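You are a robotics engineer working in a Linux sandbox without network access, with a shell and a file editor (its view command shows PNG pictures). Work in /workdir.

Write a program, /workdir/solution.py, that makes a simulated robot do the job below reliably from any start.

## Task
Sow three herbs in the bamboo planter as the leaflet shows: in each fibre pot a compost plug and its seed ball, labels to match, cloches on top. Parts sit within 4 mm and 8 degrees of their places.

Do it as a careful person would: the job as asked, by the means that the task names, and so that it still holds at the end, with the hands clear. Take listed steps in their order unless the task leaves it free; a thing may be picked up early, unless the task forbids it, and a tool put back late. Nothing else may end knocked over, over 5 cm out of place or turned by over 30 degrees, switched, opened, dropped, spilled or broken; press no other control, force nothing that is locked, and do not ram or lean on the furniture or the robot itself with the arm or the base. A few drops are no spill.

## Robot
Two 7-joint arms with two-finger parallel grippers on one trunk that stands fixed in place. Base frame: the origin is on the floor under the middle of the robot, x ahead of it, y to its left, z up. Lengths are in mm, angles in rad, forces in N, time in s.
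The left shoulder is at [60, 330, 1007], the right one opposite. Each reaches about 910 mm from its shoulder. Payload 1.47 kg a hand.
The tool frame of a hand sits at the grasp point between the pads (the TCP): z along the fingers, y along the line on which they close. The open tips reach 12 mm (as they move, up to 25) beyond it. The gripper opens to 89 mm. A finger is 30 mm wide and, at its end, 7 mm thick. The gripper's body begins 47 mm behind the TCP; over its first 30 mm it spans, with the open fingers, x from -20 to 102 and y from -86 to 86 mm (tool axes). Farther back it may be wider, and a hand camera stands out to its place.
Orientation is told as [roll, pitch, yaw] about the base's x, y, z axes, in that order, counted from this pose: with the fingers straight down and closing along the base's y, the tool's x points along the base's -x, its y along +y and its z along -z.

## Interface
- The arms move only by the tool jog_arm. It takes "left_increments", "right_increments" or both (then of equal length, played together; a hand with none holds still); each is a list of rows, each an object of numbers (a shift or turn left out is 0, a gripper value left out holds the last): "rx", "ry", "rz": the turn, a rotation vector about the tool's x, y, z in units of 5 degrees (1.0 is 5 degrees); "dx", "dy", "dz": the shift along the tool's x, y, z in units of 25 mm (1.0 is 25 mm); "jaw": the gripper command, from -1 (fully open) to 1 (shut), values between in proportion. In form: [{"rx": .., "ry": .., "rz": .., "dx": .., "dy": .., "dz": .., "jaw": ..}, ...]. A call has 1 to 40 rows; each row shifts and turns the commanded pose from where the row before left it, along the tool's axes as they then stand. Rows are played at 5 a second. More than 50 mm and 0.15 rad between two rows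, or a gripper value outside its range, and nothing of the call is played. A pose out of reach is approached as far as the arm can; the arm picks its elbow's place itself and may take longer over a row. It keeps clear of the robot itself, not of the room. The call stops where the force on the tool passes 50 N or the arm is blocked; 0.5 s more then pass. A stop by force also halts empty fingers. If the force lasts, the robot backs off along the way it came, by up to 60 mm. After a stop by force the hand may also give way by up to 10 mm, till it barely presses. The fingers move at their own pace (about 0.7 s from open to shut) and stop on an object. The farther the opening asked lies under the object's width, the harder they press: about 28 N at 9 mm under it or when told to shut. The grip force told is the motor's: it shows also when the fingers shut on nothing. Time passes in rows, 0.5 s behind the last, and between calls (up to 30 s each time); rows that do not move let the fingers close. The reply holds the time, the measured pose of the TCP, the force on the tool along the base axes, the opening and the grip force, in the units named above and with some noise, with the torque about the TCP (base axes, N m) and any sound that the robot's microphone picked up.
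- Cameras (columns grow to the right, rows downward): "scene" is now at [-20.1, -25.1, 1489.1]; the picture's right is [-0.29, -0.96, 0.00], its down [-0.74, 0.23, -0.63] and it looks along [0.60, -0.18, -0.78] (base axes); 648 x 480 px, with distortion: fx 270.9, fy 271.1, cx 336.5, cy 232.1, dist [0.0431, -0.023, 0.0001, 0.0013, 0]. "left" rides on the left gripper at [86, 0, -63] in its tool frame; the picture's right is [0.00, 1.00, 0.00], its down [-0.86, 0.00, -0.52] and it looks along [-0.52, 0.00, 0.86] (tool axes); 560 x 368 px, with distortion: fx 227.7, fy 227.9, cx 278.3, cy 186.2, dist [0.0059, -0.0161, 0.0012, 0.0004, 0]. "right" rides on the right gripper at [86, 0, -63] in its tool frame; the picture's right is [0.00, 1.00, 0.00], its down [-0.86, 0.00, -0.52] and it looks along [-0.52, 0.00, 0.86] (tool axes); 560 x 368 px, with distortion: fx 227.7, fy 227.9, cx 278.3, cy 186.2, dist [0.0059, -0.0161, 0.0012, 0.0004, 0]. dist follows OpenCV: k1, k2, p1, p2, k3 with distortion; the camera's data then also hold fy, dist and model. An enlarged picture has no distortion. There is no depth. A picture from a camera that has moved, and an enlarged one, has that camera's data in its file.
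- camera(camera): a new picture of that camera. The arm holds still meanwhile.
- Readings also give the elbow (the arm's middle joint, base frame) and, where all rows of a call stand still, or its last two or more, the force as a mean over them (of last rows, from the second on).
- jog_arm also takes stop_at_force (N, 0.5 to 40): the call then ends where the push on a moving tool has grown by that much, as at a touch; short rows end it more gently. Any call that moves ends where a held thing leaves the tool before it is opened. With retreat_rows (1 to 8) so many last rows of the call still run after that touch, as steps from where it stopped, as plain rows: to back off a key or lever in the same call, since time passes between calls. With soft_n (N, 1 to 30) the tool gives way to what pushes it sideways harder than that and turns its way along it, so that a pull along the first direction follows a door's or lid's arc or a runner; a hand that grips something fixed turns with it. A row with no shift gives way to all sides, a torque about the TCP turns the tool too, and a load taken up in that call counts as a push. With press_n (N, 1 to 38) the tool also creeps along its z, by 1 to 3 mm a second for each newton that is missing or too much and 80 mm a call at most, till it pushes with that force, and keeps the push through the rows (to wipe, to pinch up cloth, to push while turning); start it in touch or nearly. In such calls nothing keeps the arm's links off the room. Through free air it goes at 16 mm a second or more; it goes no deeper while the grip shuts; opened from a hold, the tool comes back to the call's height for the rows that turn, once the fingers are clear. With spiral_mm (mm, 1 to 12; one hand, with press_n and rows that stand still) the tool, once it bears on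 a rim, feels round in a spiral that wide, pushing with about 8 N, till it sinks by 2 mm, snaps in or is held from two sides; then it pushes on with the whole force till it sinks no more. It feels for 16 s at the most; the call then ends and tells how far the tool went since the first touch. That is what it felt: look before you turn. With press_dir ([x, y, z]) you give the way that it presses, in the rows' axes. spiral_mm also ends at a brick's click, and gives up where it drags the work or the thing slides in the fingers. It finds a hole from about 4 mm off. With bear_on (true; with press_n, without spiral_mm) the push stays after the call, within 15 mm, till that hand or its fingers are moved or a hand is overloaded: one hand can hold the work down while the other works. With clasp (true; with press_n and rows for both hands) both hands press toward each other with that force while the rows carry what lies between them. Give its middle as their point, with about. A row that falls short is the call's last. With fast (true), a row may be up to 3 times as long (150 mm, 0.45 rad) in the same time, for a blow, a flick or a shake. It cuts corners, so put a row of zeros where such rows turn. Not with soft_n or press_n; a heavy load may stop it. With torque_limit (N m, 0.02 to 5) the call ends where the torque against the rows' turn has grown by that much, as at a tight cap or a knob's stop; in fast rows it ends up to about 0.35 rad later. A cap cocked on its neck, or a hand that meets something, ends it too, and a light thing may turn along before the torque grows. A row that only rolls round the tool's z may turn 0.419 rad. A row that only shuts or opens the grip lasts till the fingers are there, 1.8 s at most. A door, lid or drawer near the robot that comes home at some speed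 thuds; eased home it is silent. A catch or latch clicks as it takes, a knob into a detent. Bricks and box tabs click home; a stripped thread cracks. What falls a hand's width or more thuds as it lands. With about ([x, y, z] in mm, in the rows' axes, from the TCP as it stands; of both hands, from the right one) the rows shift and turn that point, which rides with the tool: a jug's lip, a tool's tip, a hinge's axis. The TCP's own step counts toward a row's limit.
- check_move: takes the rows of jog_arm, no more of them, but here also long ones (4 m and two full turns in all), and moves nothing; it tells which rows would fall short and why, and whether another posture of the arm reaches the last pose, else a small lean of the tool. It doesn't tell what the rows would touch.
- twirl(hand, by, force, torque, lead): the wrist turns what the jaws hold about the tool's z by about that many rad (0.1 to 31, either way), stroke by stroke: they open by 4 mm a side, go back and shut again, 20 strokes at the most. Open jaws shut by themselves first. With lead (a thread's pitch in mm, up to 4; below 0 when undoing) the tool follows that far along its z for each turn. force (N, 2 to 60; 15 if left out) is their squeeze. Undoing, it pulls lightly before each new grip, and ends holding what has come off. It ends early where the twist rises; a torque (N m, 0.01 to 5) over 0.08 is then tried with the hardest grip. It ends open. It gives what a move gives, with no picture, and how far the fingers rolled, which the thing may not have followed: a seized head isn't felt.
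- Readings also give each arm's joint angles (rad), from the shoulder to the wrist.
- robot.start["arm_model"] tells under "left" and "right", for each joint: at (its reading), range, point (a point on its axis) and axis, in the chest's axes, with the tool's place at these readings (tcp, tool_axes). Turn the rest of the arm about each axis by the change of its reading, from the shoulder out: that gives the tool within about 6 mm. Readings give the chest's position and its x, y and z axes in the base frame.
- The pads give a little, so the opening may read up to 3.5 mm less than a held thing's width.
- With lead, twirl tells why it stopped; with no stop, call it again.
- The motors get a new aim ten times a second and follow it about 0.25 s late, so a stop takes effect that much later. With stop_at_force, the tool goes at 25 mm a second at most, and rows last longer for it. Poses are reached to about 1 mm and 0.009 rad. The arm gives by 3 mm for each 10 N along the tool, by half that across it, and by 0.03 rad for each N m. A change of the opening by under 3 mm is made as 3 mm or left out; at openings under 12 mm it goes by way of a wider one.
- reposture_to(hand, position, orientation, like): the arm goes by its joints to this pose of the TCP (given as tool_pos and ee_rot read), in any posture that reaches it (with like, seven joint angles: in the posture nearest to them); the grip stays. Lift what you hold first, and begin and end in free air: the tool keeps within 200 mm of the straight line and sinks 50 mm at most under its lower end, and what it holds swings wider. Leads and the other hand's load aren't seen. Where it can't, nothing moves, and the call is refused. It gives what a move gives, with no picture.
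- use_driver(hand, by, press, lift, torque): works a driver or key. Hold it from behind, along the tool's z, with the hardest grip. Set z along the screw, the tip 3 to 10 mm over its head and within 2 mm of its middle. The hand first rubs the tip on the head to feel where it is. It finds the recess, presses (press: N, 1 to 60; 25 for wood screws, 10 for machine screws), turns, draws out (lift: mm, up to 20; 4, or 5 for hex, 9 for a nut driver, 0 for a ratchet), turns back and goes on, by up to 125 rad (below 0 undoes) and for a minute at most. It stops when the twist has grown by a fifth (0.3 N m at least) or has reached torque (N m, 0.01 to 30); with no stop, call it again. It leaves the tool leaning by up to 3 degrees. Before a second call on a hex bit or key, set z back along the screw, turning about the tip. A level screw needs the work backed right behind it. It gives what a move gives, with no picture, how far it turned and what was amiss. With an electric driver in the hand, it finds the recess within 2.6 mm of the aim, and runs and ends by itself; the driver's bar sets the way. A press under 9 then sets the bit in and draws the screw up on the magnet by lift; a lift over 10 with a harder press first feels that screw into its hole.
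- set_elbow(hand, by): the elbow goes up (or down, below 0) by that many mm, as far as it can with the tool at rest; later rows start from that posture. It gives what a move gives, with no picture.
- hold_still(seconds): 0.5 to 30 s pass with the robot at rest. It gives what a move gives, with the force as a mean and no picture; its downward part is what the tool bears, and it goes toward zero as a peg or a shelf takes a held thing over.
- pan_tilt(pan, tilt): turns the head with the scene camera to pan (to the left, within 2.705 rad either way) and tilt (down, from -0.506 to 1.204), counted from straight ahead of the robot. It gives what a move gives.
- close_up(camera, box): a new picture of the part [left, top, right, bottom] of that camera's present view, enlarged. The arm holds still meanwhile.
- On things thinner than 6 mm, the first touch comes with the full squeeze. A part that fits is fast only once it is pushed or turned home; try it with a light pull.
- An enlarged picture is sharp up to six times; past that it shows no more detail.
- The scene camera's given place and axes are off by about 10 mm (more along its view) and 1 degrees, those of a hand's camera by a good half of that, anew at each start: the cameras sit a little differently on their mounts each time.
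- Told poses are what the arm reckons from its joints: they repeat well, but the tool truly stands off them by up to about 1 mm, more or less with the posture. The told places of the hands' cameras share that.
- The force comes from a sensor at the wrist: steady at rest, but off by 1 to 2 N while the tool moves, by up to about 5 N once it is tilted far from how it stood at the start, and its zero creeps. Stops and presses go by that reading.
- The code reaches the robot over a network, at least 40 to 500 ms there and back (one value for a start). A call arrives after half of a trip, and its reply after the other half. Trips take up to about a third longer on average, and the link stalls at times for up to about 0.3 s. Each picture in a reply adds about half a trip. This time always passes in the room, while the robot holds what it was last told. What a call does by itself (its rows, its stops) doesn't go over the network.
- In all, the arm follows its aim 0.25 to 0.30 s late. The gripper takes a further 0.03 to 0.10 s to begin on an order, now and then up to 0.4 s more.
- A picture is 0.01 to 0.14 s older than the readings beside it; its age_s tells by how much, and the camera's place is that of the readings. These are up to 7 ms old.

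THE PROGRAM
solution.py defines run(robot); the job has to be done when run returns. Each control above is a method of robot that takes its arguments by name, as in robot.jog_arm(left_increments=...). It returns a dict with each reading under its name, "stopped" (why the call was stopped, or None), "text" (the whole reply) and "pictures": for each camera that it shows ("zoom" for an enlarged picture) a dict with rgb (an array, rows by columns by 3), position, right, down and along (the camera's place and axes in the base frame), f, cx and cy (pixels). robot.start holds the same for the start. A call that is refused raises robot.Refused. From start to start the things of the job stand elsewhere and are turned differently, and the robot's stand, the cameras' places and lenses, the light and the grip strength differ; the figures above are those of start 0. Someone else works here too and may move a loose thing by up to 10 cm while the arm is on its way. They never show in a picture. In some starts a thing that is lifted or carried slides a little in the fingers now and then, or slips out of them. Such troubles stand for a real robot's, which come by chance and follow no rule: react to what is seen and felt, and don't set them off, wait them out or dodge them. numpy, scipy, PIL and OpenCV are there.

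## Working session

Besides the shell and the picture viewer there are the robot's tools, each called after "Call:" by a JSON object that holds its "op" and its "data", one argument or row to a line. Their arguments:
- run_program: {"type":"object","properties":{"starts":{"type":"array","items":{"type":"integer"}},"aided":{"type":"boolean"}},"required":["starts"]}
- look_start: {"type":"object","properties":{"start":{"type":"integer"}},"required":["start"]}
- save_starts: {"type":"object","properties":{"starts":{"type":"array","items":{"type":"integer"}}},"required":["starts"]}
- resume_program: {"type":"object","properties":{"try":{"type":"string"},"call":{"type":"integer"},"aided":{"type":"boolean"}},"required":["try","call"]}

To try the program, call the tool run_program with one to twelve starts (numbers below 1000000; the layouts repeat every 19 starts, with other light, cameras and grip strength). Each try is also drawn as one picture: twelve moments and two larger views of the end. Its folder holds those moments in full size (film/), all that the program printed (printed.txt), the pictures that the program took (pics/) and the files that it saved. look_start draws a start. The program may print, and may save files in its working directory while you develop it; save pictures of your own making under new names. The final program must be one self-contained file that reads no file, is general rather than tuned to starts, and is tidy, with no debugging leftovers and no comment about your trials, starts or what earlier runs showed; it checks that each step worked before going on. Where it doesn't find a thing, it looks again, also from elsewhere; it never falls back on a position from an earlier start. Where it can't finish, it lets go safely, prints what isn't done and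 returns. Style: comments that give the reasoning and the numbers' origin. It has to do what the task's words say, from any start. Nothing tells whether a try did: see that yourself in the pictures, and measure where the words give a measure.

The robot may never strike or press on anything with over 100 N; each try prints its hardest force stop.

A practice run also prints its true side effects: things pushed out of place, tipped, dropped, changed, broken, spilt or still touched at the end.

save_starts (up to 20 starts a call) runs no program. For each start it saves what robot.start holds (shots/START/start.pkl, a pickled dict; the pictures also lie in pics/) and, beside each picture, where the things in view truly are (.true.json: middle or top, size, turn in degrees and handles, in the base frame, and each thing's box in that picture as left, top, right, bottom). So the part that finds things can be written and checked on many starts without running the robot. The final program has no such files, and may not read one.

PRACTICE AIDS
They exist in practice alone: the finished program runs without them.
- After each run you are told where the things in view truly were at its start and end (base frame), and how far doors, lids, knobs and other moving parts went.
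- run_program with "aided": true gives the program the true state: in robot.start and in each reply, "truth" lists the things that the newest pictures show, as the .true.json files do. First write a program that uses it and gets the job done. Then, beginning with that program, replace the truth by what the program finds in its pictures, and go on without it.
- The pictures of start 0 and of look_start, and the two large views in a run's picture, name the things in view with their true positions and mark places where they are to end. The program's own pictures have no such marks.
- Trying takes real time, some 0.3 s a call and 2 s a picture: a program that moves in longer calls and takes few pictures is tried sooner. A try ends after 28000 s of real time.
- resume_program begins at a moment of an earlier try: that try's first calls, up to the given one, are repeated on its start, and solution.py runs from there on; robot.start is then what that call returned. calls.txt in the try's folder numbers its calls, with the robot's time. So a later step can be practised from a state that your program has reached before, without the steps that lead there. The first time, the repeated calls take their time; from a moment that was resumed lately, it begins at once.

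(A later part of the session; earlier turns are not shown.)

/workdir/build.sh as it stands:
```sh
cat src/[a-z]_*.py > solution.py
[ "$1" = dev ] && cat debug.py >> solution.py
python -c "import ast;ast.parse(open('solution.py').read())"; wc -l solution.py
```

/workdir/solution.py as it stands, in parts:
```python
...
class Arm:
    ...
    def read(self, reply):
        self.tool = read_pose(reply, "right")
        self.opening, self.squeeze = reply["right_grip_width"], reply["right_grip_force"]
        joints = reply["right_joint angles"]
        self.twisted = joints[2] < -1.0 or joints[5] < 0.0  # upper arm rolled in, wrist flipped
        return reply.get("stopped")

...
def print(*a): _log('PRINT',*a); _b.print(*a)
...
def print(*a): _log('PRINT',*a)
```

View /workdir/m0.png

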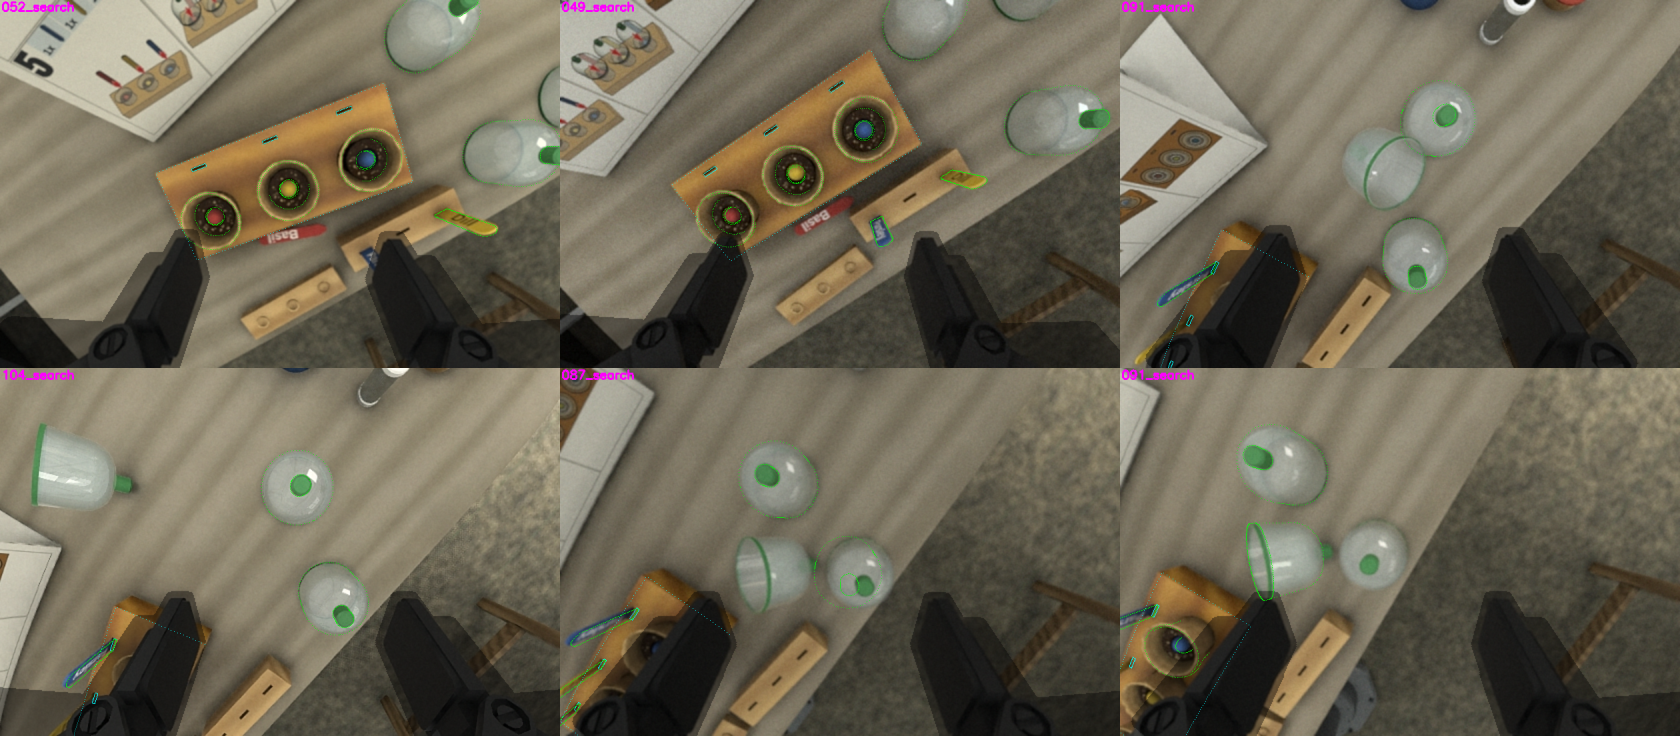

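```bash
cd /workdir; sh build.sh; awk 'length>100' solution.py; grep -nE "open\(|pickle|truth|_log|debug|trial|start [0-9]" solution.py; python - <<'EOF'
import ast,re
s=open('solution.py').read();t=ast.parse(s)
names=[n.name for n in ast.walk(t) if isinstance(n,(ast.FunctionDef,ast.ClassDef))]+[x.id for n in t.body if isinstance(n,ast.Assign) for y in n.targets for x in ast.walk(y) if isinstance(x,ast.Name)]
print('unused:',[n for n in set(names) if len(re.findall(r'\b'+n+r'\b',s))<2 and not n.startswith('__')])
EOF
md5sum solution.py; cp solution.py final_v8.py
```

```text
1855 solution.py
unused: []
dcfa9adba027446b0522dd9e0f050f98  solution.py
```

Call:
{"op": "run_program", "data": {
  "starts": [124,125,126,127,128,129,130,131,132,133,134,135]
}}

```text
start 124: the program ran to its end; ended at 467 s after 272 calls; force stops 0; side effects: none; picture: runs/068_start124/film.png
truly, at the start (base frame, mm): bamboo planter middle [670.0, -227.0, 757.0], turned -50.0 degrees; fibre pot middle [415.0, -174.0, 769.0], turned -55.0 degrees; compost plug middle [300.0, -90.0, 761.0], turned -59.0 degrees; red seed ball middle [547.0, -307.0, 761.0], turned -44.0 degrees; red basil label middle [637.0, -409.0, 794.0], turned -53.0 degrees; clear cloche middle [759.0, -525.0, 780.0], turned -56.0 degrees; fibre pot middle [489.0, -102.0, 769.0], turned -54.0 degrees; compost plug middle [372.0, -40.0, 761.0], turned -29.0 degrees; yellow seed ball middle [475.0, -237.0, 761.0], turned -44.0 degrees; yellow dill label middle [667.0, -449.0, 794.0], turned -53.0 degrees; clear cloche middle [848.0, -341.0, 780.0], turned -53.0 degrees; fibre pot middle [556.0, -9.0, 769.0], turned -28.0 degrees; compost plug middle [461.0, 73.0, 761.0], turned -20.0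 degrees; blue seed ball middle [511.0, -272.0, 761.0], turned -44.0 degrees; blue parsley label middle [607.0, -369.0, 794.0], turned -53.0 degrees; clear cloche middle [872.0, -472.0, 780.0], turned -40.0 degrees
truly, at the end (base frame, mm): bamboo planter middle [671.0, -227.0, 757.0], turned -50.0 degrees; fibre pot middle [605.0, -167.0, 777.0], turned -56.0 degrees; compost plug middle [605.0, -167.0, 772.0], turned -60.0 degrees; red seed ball middle [605.0, -166.0, 791.0], turned -13.0 degrees; red basil label middle [650.0, -130.0, 794.0], turned -50.0 degrees; clear cloche middle [661.0, -233.0, 814.0], turned -56.0 degrees; fibre pot middle [720.0, -301.0, 777.0], turned -54.0 degrees; compost plug middle [720.0, -301.0, 772.0], turned -32.0 degrees; yellow seed ball middle [664.0, -234.0, 791.0], turned -43.0 degrees; yellow dill label middle [705.0, -199.0, 794.0], turned -50.0 degrees; clear cloche middle [605.0, -167.0, 814.0], turned -83.0 degrees; fibre pot middle [664.0, -233.0, 777.0], turned -30.0 degrees; compost plug middle [664.0, -234.0, 772.0], turned -22.0 degrees; blue seed ball middle [720.0, -302.0, 791.0], turned -44.0 degrees; blue parsley label middle [763.0, -265.0, 794.0], turned -49.0 degrees; clear cloche middle [958.0, -508.0, 780.0], turned -47.0 degrees
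Station 3: the cloche is not where it was.
The hand finds no cloche that it can get at.
The hand finds no cloche that it can get at.
Not done: the cloche at station 3.

start 125: the program ran to its end; ended at 548 s after 262 calls; force stops 0; side effects: none; picture: runs/068_start125/film.png
truly, at the start (base frame, mm): bamboo planter middle [650.0, -212.0, 757.0], turned -49.0 degrees; fibre pot middle [417.0, -152.0, 769.0], turned -44.0 degrees; compost plug middle [360.0, 12.0, 761.0], turned -50.0 degrees; red seed ball middle [550.0, -283.0, 761.0], turned -49.0 degrees; red basil label middle [614.0, -384.0, 794.0], turned -45.0 degrees; clear cloche middle [742.0, -451.0, 780.0], turned -40.0 degrees; fibre pot middle [482.0, -105.0, 769.0], turned -45.0 degrees; compost plug middle [384.0, -65.0, 761.0], turned -51.0 degrees; yellow seed ball middle [484.0, -207.0, 761.0], turned -49.0 degrees; yellow dill label middle [649.0, -419.0, 794.0], turned -45.0 degrees; clear cloche middle [833.0, -375.0, 780.0], turned -32.0 degrees; fibre pot middle [543.0, -30.0, 769.0], turned -50.0 degrees; compost plug middle [451.0, 71.0, 761.0], turned -30.0 degrees; blue seed ball middle [517.0, -245.0, 761.0], turned -49.0 degrees; blue parsley label middle [578.0, -349.0, 794.0], turned -45.0 degrees; clear cloche middle [887.0, -526.0, 780.0], turned -57.0 degrees
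truly, at the end (base frame, mm): bamboo planter middle [650.0, -212.0, 757.0], turned -49.0 degrees; fibre pot middle [585.0, -152.0, 777.0], turned -44.0 degrees; compost plug middle [584.0, -152.0, 772.0], turned -53.0 degrees; red seed ball middle [585.0, -152.0, 791.0], turned -65.0 degrees; red basil label middle [628.0, -116.0, 794.0], turned -49.0 degrees; clear cloche middle [642.0, -218.0, 814.0], turned -39.0 degrees; fibre pot middle [699.0, -285.0, 777.0], turned -90.0 degrees; compost plug middle [700.0, -285.0, 772.0], turned -52.0 degrees; yellow seed ball middle [643.0, -219.0, 791.0], turned -49.0 degrees; yellow dill label middle [684.0, -183.0, 794.0], turned -49.0 degrees; clear cloche middle [584.0, -152.0, 814.0], turned -46.0 degrees; fibre pot middle [642.0, -219.0, 777.0], turned -51.0 degrees; compost plug middle [643.0, -219.0, 772.0], turned -30.0 degrees; blue seed ball middle [700.0, -286.0, 791.0], turned -64.0 degrees; blue parsley label middle [743.0, -249.0, 795.0], turned -49.0 degrees; clear cloche middle [699.0, -286.0, 814.0], turned -86.0 degrees

start 126: the program ran to its end; ended at 501 s after 265 calls; force stops 0; side effects: none; picture: runs/068_start126/film.png
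truly, at the start (base frame, mm): bamboo planter middle [644.0, -249.0, 757.0], turned -41.0 degrees; fibre pot middle [400.0, -137.0, 769.0], turned -49.0 degrees; compost plug middle [295.0, -88.0, 761.0], turned -31.0 degrees; red seed ball middle [525.0, -323.0, 761.0], turned -48.0 degrees; red basil label middle [632.0, -412.0, 794.0], turned -34.0 degrees; clear cloche middle [739.0, -503.0, 780.0], turned -41.0 degrees; fibre pot middle [482.0, -105.0, 769.0], turned -45.0 degrees; compost plug middle [360.0, -45.0, 761.0], turned -33.0 degrees; yellow seed ball middle [459.0, -248.0, 761.0], turned -48.0 degrees; yellow dill label middle [674.0, -440.0, 794.0], turned -34.0 degrees; clear cloche middle [831.0, -384.0, 780.0], turned -44.0 degrees; fibre pot middle [621.0, -14.0, 769.0], turned -32.0 degrees; compost plug middle [457.0, 19.0, 761.0], turned -32.0 degrees; blue seed ball middle [492.0, -285.0, 761.0], turned -48.0 degrees; blue parsley label middle [590.0, -385.0, 794.0], turned -34.0 degrees; clear cloche middle [836.0, -546.0, 780.0], turned -49.0 degrees
truly, at the end (base frame, mm): bamboo planter middle [644.0, -249.0, 757.0], turned -41.0 degrees; fibre pot middle [569.0, -200.0, 777.0], turned -49.0 degrees; compost plug middle [570.0, -200.0, 772.0], turned -28.0 degrees; red seed ball middle [569.0, -200.0, 791.0], turned -79.0 degrees; red basil label middle [608.0, -156.0, 794.0], turned -41.0 degrees; clear cloche middle [636.0, -258.0, 814.0], turned -41.0 degrees; fibre pot middle [705.0, -314.0, 777.0], turned -60.0 degrees; compost plug middle [637.0, -257.0, 772.0], turned -29.0 degrees; yellow seed ball middle [637.0, -257.0, 791.0], turned -49.0 degrees; yellow dill label middle [674.0, -215.0, 794.0], turned -41.0 degrees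; clear cloche middle [571.0, -199.0, 814.0], turned -59.0 degrees; fibre pot middle [637.0, -257.0, 777.0], turned -17.0 degrees; compost plug middle [703.0, -314.0, 772.0], turned -28.0 degrees; blue seed ball middle [703.0, -316.0, 791.0], turned -49.0 degrees; blue parsley label middle [742.0, -271.0, 794.0], turned -41.0 degrees; clear cloche middle [703.0, -315.0, 814.0], turned -64.0 degrees

start 127: the program ran to its end; ended at 483 s after 282 calls; force stops 0; side effects: none; picture: runs/068_start127/film.png
truly, at the start (base frame, mm): bamboo planter middle [691.0, -211.0, 757.0], turned -46.0 degrees; fibre pot middle [396.0, -176.0, 769.0], turned -44.0 degrees; compost plug middle [342.0, -106.0, 761.0], turned -73.0 degrees; red seed ball middle [553.0, -280.0, 761.0], turned -45.0 degrees; red basil label middle [653.0, -349.0, 794.0], turned -29.0 degrees; clear cloche middle [734.0, -481.0, 780.0], turned -36.0 degrees; fibre pot middle [476.0, -104.0, 769.0], turned -55.0 degrees; compost plug middle [392.0, -47.0, 761.0], turned -49.0 degrees; yellow seed ball middle [482.0, -210.0, 761.0], turned -45.0 degrees; yellow dill label middle [697.0, -373.0, 794.0], turned -29.0 degrees; clear cloche middle [813.0, -389.0, 780.0], turned -62.0 degrees; fibre pot middle [539.0, -27.0, 769.0], turned -69.0 degrees; compost plug middle [415.0, 36.0, 761.0], turned -33.0 degrees; blue seed ball middle [518.0, -245.0, 761.0], turned -45.0 degrees; blue parsley label middle [609.0, -325.0, 794.0], turned -29.0 degrees; clear cloche middle [908.0, -480.0, 780.0], turned -59.0 degrees
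truly, at the end (base frame, mm): bamboo planter middle [691.0, -211.0, 757.0], turned -46.0 degrees; fibre pot middle [623.0, -156.0, 777.0], turned -43.0 degrees; compost plug middle [683.0, -219.0, 772.0], turned -71.0 degrees; red seed ball middle [621.0, -155.0, 791.0], turned -13.0 degrees; red basil label middle [663.0, -117.0, 794.0], turned -46.0 degrees; clear cloche middle [683.0, -217.0, 814.0], turned -36.0 degrees; fibre pot middle [744.0, -283.0, 777.0], turned -56.0 degrees; compost plug middle [744.0, -282.0, 772.0], turned -59.0 degrees; yellow seed ball middle [684.0, -219.0, 791.0], turned -44.0 degrees; yellow dill label middle [724.0, -179.0, 794.0], turned -46.0 degrees; clear cloche middle [621.0, -155.0, 814.0], turned -77.0 degrees; fibre pot middle [683.0, -219.0, 777.0], turned -68.0 degrees; compost plug middle [623.0, -156.0, 772.0], turned -26.0 degrees; blue seed ball middle [745.0, -283.0, 791.0], turned -30.0 degrees; blue parsley label middle [784.0, -244.0, 794.0], turned -46.0 degrees; clear cloche middle [744.0, -283.0, 814.0], turned -74.0 degrees

start 128: the program ran to its end; ended at 533 s after 296 calls; force stops 0; side effects: none; picture: runs/068_start128/film.png
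truly, at the start (base frame, mm): bamboo planter middle [674.0, -219.0, 757.0], turned -29.0 degrees; fibre pot middle [417.0, -172.0, 769.0], turned -26.0 degrees; compost plug middle [321.0, -36.0, 761.0], turned -45.0 degrees; red seed ball middle [542.0, -309.0, 761.0], turned -39.0 degrees; red basil label middle [651.0, -395.0, 794.0], turned -42.0 degrees; clear cloche middle [748.0, -528.0, 780.0], turned -47.0 degrees; fibre pot middle [475.0, -86.0, 769.0], turned -42.0 degrees; compost plug middle [398.0, -57.0, 761.0], turned -59.0 degrees; yellow seed ball middle [464.0, -246.0, 761.0], turned -39.0 degrees; yellow dill label middle [688.0, -428.0, 794.0], turned -42.0 degrees; clear cloche middle [876.0, -348.0, 780.0], turned -37.0 degrees; fibre pot middle [580.0, -15.0, 769.0], turned -23.0 degrees; compost plug middle [440.0, 43.0, 761.0], turned -62.0 degrees; blue seed ball middle [503.0, -278.0, 761.0], turned -39.0 degrees; blue parsley label middle [614.0, -361.0, 794.0], turned -42.0 degrees; clear cloche middle [889.0, -485.0, 780.0], turned -30.0 degrees
truly, at the end (base frame, mm): bamboo planter middle [674.0, -219.0, 757.0], turned -29.0 degrees; fibre pot middle [593.0, -185.0, 777.0], turned -21.0 degrees; compost plug middle [593.0, -185.0, 772.0], turned -45.0 degrees; red seed ball middle [592.0, -185.0, 791.0], turned -68.0 degrees; red basil label middle [620.0, -137.0, 794.0], turned -29.0 degrees; clear cloche middle [668.0, -226.0, 814.0], turned -47.0 degrees; fibre pot middle [669.0, -227.0, 777.0], turned -44.0 degrees; compost plug middle [746.0, -272.0, 772.0], turned -59.0 degrees; yellow seed ball middle [669.0, -228.0, 791.0], turned -39.0 degrees; yellow dill label middle [697.0, -179.0, 794.0], turned -29.0 degrees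; clear cloche middle [591.0, -184.0, 814.0], turned -54.0 degrees; fibre pot middle [746.0, -271.0, 777.0], turned -20.0 degrees; compost plug middle [668.0, -228.0, 772.0], turned -63.0 degrees; blue seed ball middle [746.0, -271.0, 791.0], turned -39.0 degrees; blue parsley label middle [774.0, -221.0, 794.0], turned -29.0 degrees; clear cloche middle [746.0, -271.0, 814.0], turned -30.0 degrees
Station 1: the cloche is not where it was.

start 129: the program ran to its end; ended at 508 s after 294 calls; force stops 0; side effects: none; picture: runs/068_start129/film.png
truly, at the start (base frame, mm): bamboo planter middle [666.0, -225.0, 757.0], turned -50.0 degrees; fibre pot middle [402.0, -151.0, 769.0], turned -19.0 degrees; compost plug middle [323.0, -93.0, 761.0], turned -37.0 degrees; red seed ball middle [532.0, -315.0, 761.0], turned -42.0 degrees; red basil label middle [647.0, -368.0, 794.0], turned -47.0 degrees; clear cloche middle [760.0, -516.0, 780.0], turned -30.0 degrees; fibre pot middle [485.0, -105.0, 769.0], turned -43.0 degrees; compost plug middle [398.0, -39.0, 761.0], turned -51.0 degrees; yellow seed ball middle [458.0, -249.0, 761.0], turned -42.0 degrees; yellow dill label middle [681.0, -405.0, 794.0], turned -47.0 degrees; clear cloche middle [847.0, -342.0, 780.0], turned -54.0 degrees; fibre pot middle [536.0, -9.0, 769.0], turned -54.0 degrees; compost plug middle [504.0, 77.0, 761.0], turned -22.0 degrees; blue seed ball middle [495.0, -282.0, 761.0], turned -42.0 degrees; blue parsley label middle [613.0, -332.0, 794.0], turned -47.0 degrees; clear cloche middle [908.0, -457.0, 780.0], turned -56.0 degrees
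truly, at the end (base frame, mm): bamboo planter middle [666.0, -225.0, 757.0], turned -50.0 degrees; fibre pot middle [600.0, -164.0, 777.0], turned -19.0 degrees; compost plug middle [601.0, -164.0, 772.0], turned -33.0 degrees; red seed ball middle [600.0, -165.0, 791.0], turned -41.0 degrees; red basil label middle [644.0, -128.0, 794.0], turned -49.0 degrees; clear cloche middle [658.0, -230.0, 814.0], turned -60.0 degrees; fibre pot middle [714.0, -300.0, 777.0], turned -75.0 degrees; compost plug middle [715.0, -299.0, 772.0], turned -54.0 degrees; yellow seed ball middle [657.0, -232.0, 791.0], turned -42.0 degrees; yellow dill label middle [700.0, -196.0, 794.0], turned -50.0 degrees; clear cloche middle [600.0, -163.0, 814.0], turned -84.0 degrees; fibre pot middle [658.0, -231.0, 777.0], turned -55.0 degrees; compost plug middle [658.0, -232.0, 772.0], turned -25.0 degrees; blue seed ball middle [716.0, -298.0, 791.0], turned -42.0 degrees; blue parsley label middle [759.0, -262.0, 794.0], turned -49.0 degrees; clear cloche middle [713.0, -299.0, 814.0], turned -72.0 degrees

start 130: the program ran to its end; ended at 539 s after 288 calls; force stops 0; side effects: none; picture: runs/068_start130/film.png
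truly, at the start (base frame, mm): bamboo planter middle [649.0, -229.0, 757.0], turned -57.0 degrees; fibre pot middle [388.0, -159.0, 769.0], turned -48.0 degrees; compost plug middle [335.0, -97.0, 761.0], turned -51.0 degrees; red seed ball middle [543.0, -303.0, 761.0], turned -38.0 degrees; red basil label middle [638.0, -407.0, 794.0], turned -43.0 degrees; clear cloche middle [756.0, -507.0, 780.0], turned -54.0 degrees; fibre pot middle [482.0, -105.0, 769.0], turned -45.0 degrees; compost plug middle [418.0, -71.0, 761.0], turned -45.0 degrees; yellow seed ball middle [464.0, -241.0, 761.0], turned -38.0 degrees; yellow dill label middle [674.0, -440.0, 794.0], turned -43.0 degrees; clear cloche middle [791.0, -382.0, 780.0], turned -57.0 degrees; fibre pot middle [522.0, -14.0, 769.0], turned -43.0 degrees; compost plug middle [479.0, 56.0, 761.0], turned -32.0 degrees; blue seed ball middle [504.0, -272.0, 761.0], turned -38.0 degrees; blue parsley label middle [601.0, -373.0, 794.0], turned -43.0 degrees; clear cloche middle [856.0, -557.0, 780.0], turned -29.0 degrees
truly, at the end (base frame, mm): bamboo planter middle [649.0, -229.0, 757.0], turned -57.0 degrees; fibre pot middle [592.0, -161.0, 777.0], turned -46.0 degrees; compost plug middle [592.0, -162.0, 772.0], turned -48.0 degrees; red seed ball middle [592.0, -162.0, 791.0], turned -23.0 degrees; red basil label middle [638.0, -131.0, 794.0], turned -57.0 degrees; clear cloche middle [640.0, -234.0, 814.0], turned -69.0 degrees; fibre pot middle [688.0, -309.0, 777.0], turned -45.0 degrees; compost plug middle [690.0, -309.0, 772.0], turned -47.0 degrees; yellow seed ball middle [640.0, -235.0, 791.0], turned -39.0 degrees; yellow dill label middle [688.0, -203.0, 794.0], turned -57.0 degrees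; clear cloche middle [593.0, -160.0, 814.0], turned -87.0 degrees; fibre pot middle [640.0, -235.0, 777.0], turned -45.0 degrees; compost plug middle [641.0, -235.0, 772.0], turned -33.0 degrees; blue seed ball middle [688.0, -310.0, 791.0], turned -39.0 degrees; blue parsley label middle [736.0, -277.0, 794.0], turned -57.0 degrees; clear cloche middle [688.0, -307.0, 814.0], turned -59.0 degrees

start 131: the program ran to its end; ended at 563 s after 281 calls; force stops 0; side effects: none; picture: runs/068_start131/film.png
truly, at the start (base frame, mm): bamboo planter middle [684.0, -216.0, 757.0], turned -50.0 degrees; fibre pot middle [366.0, -121.0, 769.0], turned -41.0 degrees; compost plug middle [329.0, -39.0, 761.0], turned -54.0 degrees; red seed ball middle [548.0, -289.0, 761.0], turned -46.0 degrees; red basil label middle [668.0, -376.0, 794.0], turned -42.0 degrees; clear cloche middle [751.0, -529.0, 780.0], turned -42.0 degrees; fibre pot middle [489.0, -99.0, 769.0], turned -39.0 degrees; compost plug middle [413.0, -60.0, 761.0], turned -52.0 degrees; yellow seed ball middle [479.0, -217.0, 761.0], turned -46.0 degrees; yellow dill label middle [706.0, -409.0, 794.0], turned -42.0 degrees; clear cloche middle [864.0, -355.0, 780.0], turned -53.0 degrees; fibre pot middle [567.0, -45.0, 769.0], turned -44.0 degrees; compost plug middle [482.0, 53.0, 761.0], turned -43.0 degrees; blue seed ball middle [514.0, -253.0, 761.0], turned -46.0 degrees; blue parsley label middle [631.0, -342.0, 794.0], turned -42.0 degrees; clear cloche middle [907.0, -473.0, 780.0], turned -57.0 degrees
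truly, at the end (base frame, mm): bamboo planter middle [684.0, -216.0, 757.0], turned -50.0 degrees; fibre pot middle [620.0, -155.0, 777.0], turned -11.0 degrees; compost plug middle [620.0, -155.0, 772.0], turned -54.0 degrees; red seed ball middle [620.0, -156.0, 791.0], turned -31.0 degrees; red basil label middle [662.0, -120.0, 794.0], turned -50.0 degrees; clear cloche middle [676.0, -222.0, 814.0], turned -41.0 degrees; fibre pot middle [676.0, -223.0, 777.0], turned -39.0 degrees; compost plug middle [732.0, -290.0, 772.0], turned -55.0 degrees; yellow seed ball middle [677.0, -221.0, 791.0], turned -46.0 degrees; yellow dill label middle [718.0, -188.0, 794.0], turned -50.0 degrees; clear cloche middle [620.0, -155.0, 814.0], turned -83.0 degrees; fibre pot middle [732.0, -291.0, 777.0], turned -60.0 degrees; compost plug middle [677.0, -223.0, 772.0], turned -42.0 degrees; blue seed ball middle [733.0, -291.0, 791.0], turned -46.0 degrees; blue parsley label middle [775.0, -256.0, 794.0], turned -50.0 degrees; clear cloche middle [732.0, -290.0, 814.0], turned -72.0 degrees
Station 1: the compost plug is not where it was.

start 132: the program ran to its end; ended at 517 s after 305 calls; force stops 0; side effects: none; picture: runs/068_start132/film.png
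truly, at the start (base frame, mm): bamboo planter middle [655.0, -230.0, 757.0], turned -34.0 degrees; fibre pot middle [402.0, -157.0, 769.0], turned -45.0 degrees; compost plug middle [338.0, -109.0, 761.0], turned -60.0 degrees; red seed ball middle [523.0, -291.0, 761.0], turned -40.0 degrees; red basil label middle [640.0, -403.0, 794.0], turned -42.0 degrees; clear cloche middle [756.0, -521.0, 780.0], turned -54.0 degrees; fibre pot middle [473.0, -89.0, 769.0], turned -42.0 degrees; compost plug middle [401.0, -37.0, 761.0], turned -63.0 degrees; yellow seed ball middle [447.0, -227.0, 761.0], turned -40.0 degrees; yellow dill label middle [676.0, -436.0, 794.0], turned -42.0 degrees; clear cloche middle [842.0, -346.0, 780.0], turned -36.0 degrees; fibre pot middle [540.0, -29.0, 769.0], turned -44.0 degrees; compost plug middle [478.0, 28.0, 761.0], turned -72.0 degrees; blue seed ball middle [485.0, -259.0, 761.0], turned -40.0 degrees; blue parsley label middle [603.0, -369.0, 794.0], turned -42.0 degrees; clear cloche middle [914.0, -462.0, 780.0], turned -21.0 degrees
truly, at the end (base frame, mm): bamboo planter middle [655.0, -230.0, 757.0], turned -34.0 degrees; fibre pot middle [575.0, -190.0, 777.0], turned -30.0 degrees; compost plug middle [576.0, -190.0, 772.0], turned -60.0 degrees; red seed ball middle [576.0, -191.0, 791.0], turned -71.0 degrees; red basil label middle [607.0, -144.0, 794.0], turned -34.0 degrees; clear cloche middle [648.0, -238.0, 814.0], turned -53.0 degrees; fibre pot middle [649.0, -239.0, 777.0], turned -43.0 degrees; compost plug middle [650.0, -238.0, 772.0], turned -65.0 degrees; yellow seed ball middle [650.0, -239.0, 791.0], turned -40.0 degrees; yellow dill label middle [681.0, -192.0, 794.0], turned -34.0 degrees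; clear cloche middle [576.0, -188.0, 814.0], turned -52.0 degrees; fibre pot middle [722.0, -288.0, 777.0], turned -74.0 degrees; compost plug middle [723.0, -287.0, 772.0], turned -79.0 degrees; blue seed ball middle [722.0, -288.0, 791.0], turned -25.0 degrees; blue parsley label middle [753.0, -242.0, 794.0], turned -34.0 degrees; clear cloche middle [722.0, -288.0, 814.0], turned -37.0 degrees
Station 1: the fibre pot is not where it was.

start 133: the program ran to its end; ended at 550 s after 309 calls; force stops 0; side effects: none; picture: runs/068_start133/film.png
truly, at the start (base frame, mm): bamboo planter middle [674.0, -210.0, 757.0], turned -43.0 degrees; fibre pot middle [415.0, -159.0, 769.0], turned -40.0 degrees; compost plug middle [337.0, -95.0, 761.0], turned -16.0 degrees; red seed ball middle [547.0, -326.0, 761.0], turned -36.0 degrees; red basil label middle [666.0, -356.0, 794.0], turned -44.0 degrees; clear cloche middle [720.0, -494.0, 780.0], turned -43.0 degrees; fibre pot middle [475.0, -88.0, 769.0], turned -46.0 degrees; compost plug middle [404.0, -31.0, 761.0], turned -44.0 degrees; yellow seed ball middle [466.0, -267.0, 761.0], turned -36.0 degrees; yellow dill label middle [702.0, -391.0, 794.0], turned -44.0 degrees; clear cloche middle [826.0, -371.0, 780.0], turned -29.0 degrees; fibre pot middle [633.0, 6.0, 769.0], turned -67.0 degrees; compost plug middle [471.0, 27.0, 761.0], turned -17.0 degrees; blue seed ball middle [506.0, -297.0, 761.0], turned -36.0 degrees; blue parsley label middle [630.0, -322.0, 794.0], turned -44.0 degrees; clear cloche middle [847.0, -565.0, 780.0], turned -40.0 degrees
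truly, at the end (base frame, mm): bamboo planter middle [674.0, -210.0, 757.0], turned -43.0 degrees; fibre pot middle [603.0, -157.0, 777.0], turned -39.0 degrees; compost plug middle [604.0, -157.0, 772.0], turned -24.0 degrees; red seed ball middle [603.0, -158.0, 791.0], turned -36.0 degrees; red basil label middle [640.0, -118.0, 794.0], turned -43.0 degrees; clear cloche middle [668.0, -217.0, 814.0], turned -41.0 degrees; fibre pot middle [668.0, -217.0, 777.0], turned -16.0 degrees; compost plug middle [666.0, -217.0, 772.0], turned -41.0 degrees; yellow seed ball middle [668.0, -218.0, 791.0], turned -37.0 degrees; yellow dill label middle [705.0, -177.0, 794.0], turned -43.0 degrees; clear cloche middle [602.0, -158.0, 814.0], turned -59.0 degrees; fibre pot middle [730.0, -280.0, 777.0], turned -91.0 degrees; compost plug middle [731.0, -280.0, 772.0], turned -18.0 degrees; blue seed ball middle [732.0, -279.0, 791.0], turned -38.0 degrees; blue parsley label middle [770.0, -237.0, 794.0], turned -43.0 degrees; clear cloche middle [731.0, -278.0, 814.0], turned -60.0 degrees
Station 3: the fibre pot is not where it was.
Station 3: the cloche slipped out of the fingers.

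start 134: the program ran to its end; ended at 555 s after 332 calls; force stops 0; side effects: none; picture: runs/068_start134/film.png
truly, at the start (base frame, mm): bamboo planter middle [675.0, -230.0, 757.0], turned -47.0 degrees; fibre pot middle [362.0, -131.0, 769.0], turned -35.0 degrees; compost plug middle [315.0, -64.0, 761.0], turned -23.0 degrees; red seed ball middle [555.0, -277.0, 761.0], turned -31.0 degrees; red basil label middle [649.0, -365.0, 794.0], turned -45.0 degrees; clear cloche middle [747.0, -478.0, 780.0], turned -50.0 degrees; fibre pot middle [450.0, -68.0, 769.0], turned -31.0 degrees; compost plug middle [389.0, -17.0, 761.0], turned -42.0 degrees; yellow seed ball middle [470.0, -225.0, 761.0], turned -31.0 degrees; yellow dill label middle [684.0, -401.0, 794.0], turned -45.0 degrees; clear cloche middle [818.0, -401.0, 780.0], turned -51.0 degrees; fibre pot middle [550.0, -27.0, 769.0], turned -31.0 degrees; compost plug middle [479.0, 78.0, 761.0], turned -43.0 degrees; blue seed ball middle [512.0, -251.0, 761.0], turned -31.0 degrees; blue parsley label middle [614.0, -330.0, 794.0], turned -45.0 degrees; clear cloche middle [842.0, -550.0, 780.0], turned -50.0 degrees
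truly, at the end (base frame, mm): bamboo planter middle [675.0, -230.0, 757.0], turned -47.0 degrees; fibre pot middle [608.0, -173.0, 777.0], turned -33.0 degrees; compost plug middle [668.0, -238.0, 772.0], turned -31.0 degrees; red seed ball middle [607.0, -173.0, 791.0], turned -1.0 degrees; red basil label middle [650.0, -135.0, 794.0], turned -47.0 degrees; clear cloche middle [666.0, -237.0, 814.0], turned -50.0 degrees; fibre pot middle [667.0, -238.0, 777.0], turned -30.0 degrees; compost plug middle [607.0, -171.0, 772.0], turned -80.0 degrees; yellow seed ball middle [667.0, -238.0, 791.0], turned -32.0 degrees; yellow dill label middle [709.0, -199.0, 794.0], turned -47.0 degrees; clear cloche middle [607.0, -174.0, 814.0], turned -66.0 degrees; fibre pot middle [728.0, -302.0, 777.0], turned -30.0 degrees; compost plug middle [728.0, -304.0, 772.0], turned -42.0 degrees; blue seed ball middle [728.0, -302.0, 791.0], turned -31.0 degrees; blue parsley label middle [770.0, -263.0, 794.0], turned -47.0 degrees; clear cloche middle [726.0, -302.0, 814.0], turned -80.0 degrees
Station 3: the compost plug slipped out of the fingers.

start 135: the program ran to its end; ended at 505 s after 265 calls; force stops 0; side effects: none; picture: runs/068_start135/film.png
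truly, at the start (base frame, mm): bamboo planter middle [650.0, -238.0, 757.0], turned -51.0 degrees; fibre pot middle [393.0, -155.0, 769.0], turned -65.0 degrees; compost plug middle [311.0, -63.0, 761.0], turned -13.0 degrees; red seed ball middle [531.0, -322.0, 761.0], turned -44.0 degrees; red basil label middle [626.0, -399.0, 794.0], turned -52.0 degrees; clear cloche middle [736.0, -513.0, 780.0], turned -48.0 degrees; fibre pot middle [475.0, -97.0, 769.0], turned -37.0 degrees; compost plug middle [407.0, -55.0, 761.0], turned -38.0 degrees; yellow seed ball middle [459.0, -253.0, 761.0], turned -44.0 degrees; yellow dill label middle [657.0, -438.0, 794.0], turned -52.0 degrees; clear cloche middle [848.0, -357.0, 780.0], turned -48.0 degrees; fibre pot middle [542.0, -25.0, 769.0], turned -34.0 degrees; compost plug middle [487.0, 55.0, 761.0], turned -9.0 degrees; blue seed ball middle [495.0, -288.0, 761.0], turned -44.0 degrees; blue parsley label middle [595.0, -360.0, 794.0], turned -52.0 degrees; clear cloche middle [867.0, -540.0, 780.0], turned -28.0 degrees
truly, at the end (base frame, mm): bamboo planter middle [650.0, -238.0, 757.0], turned -51.0 degrees; fibre pot middle [587.0, -178.0, 777.0], turned -63.0 degrees; compost plug middle [587.0, -177.0, 772.0], turned -12.0 degrees; red seed ball middle [587.0, -177.0, 791.0], turned -29.0 degrees; red basil label middle [630.0, -142.0, 794.0], turned -51.0 degrees; clear cloche middle [642.0, -246.0, 814.0], turned -48.0 degrees; fibre pot middle [698.0, -314.0, 777.0], turned -37.0 degrees; compost plug middle [698.0, -314.0, 772.0], turned -36.0 degrees; yellow seed ball middle [642.0, -245.0, 791.0], turned -43.0 degrees; yellow dill label middle [685.0, -211.0, 794.0], turned -51.0 degrees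; clear cloche middle [586.0, -176.0, 814.0], turned -78.0 degrees; fibre pot middle [642.0, -245.0, 777.0], turned -33.0 degrees; compost plug middle [642.0, -246.0, 772.0], turned -7.0 degrees; blue seed ball middle [698.0, -314.0, 791.0], turned -44.0 degrees; blue parsley label middle [742.0, -279.0, 794.0], turned -51.0 degrees; clear cloche middle [697.0, -313.0, 814.0], turned -57.0 degrees
```

```bash
cd /workdir && md5sum solution.py final_v8.py && ls -d */ | head -50 && ls tries 2>/dev/null | tail -15; wc -l src/*.py
```

```text
dcfa9adba027446b0522dd9e0f050f98  solution.py
dcfa9adba027446b0522dd9e0f050f98  final_v8.py
pics/
runs/
shots/
src/
src_v1/
src_v2/
src_v3/
src_v4/
src_v5/
src_v6/
src_v7/
src_v8/
start0/
  215 src/a_head.py
  374 src/b_view.py
  329 src/c_parts.py
  148 src/d_arm.py
  789 src/e_job.py
 1855 total
```

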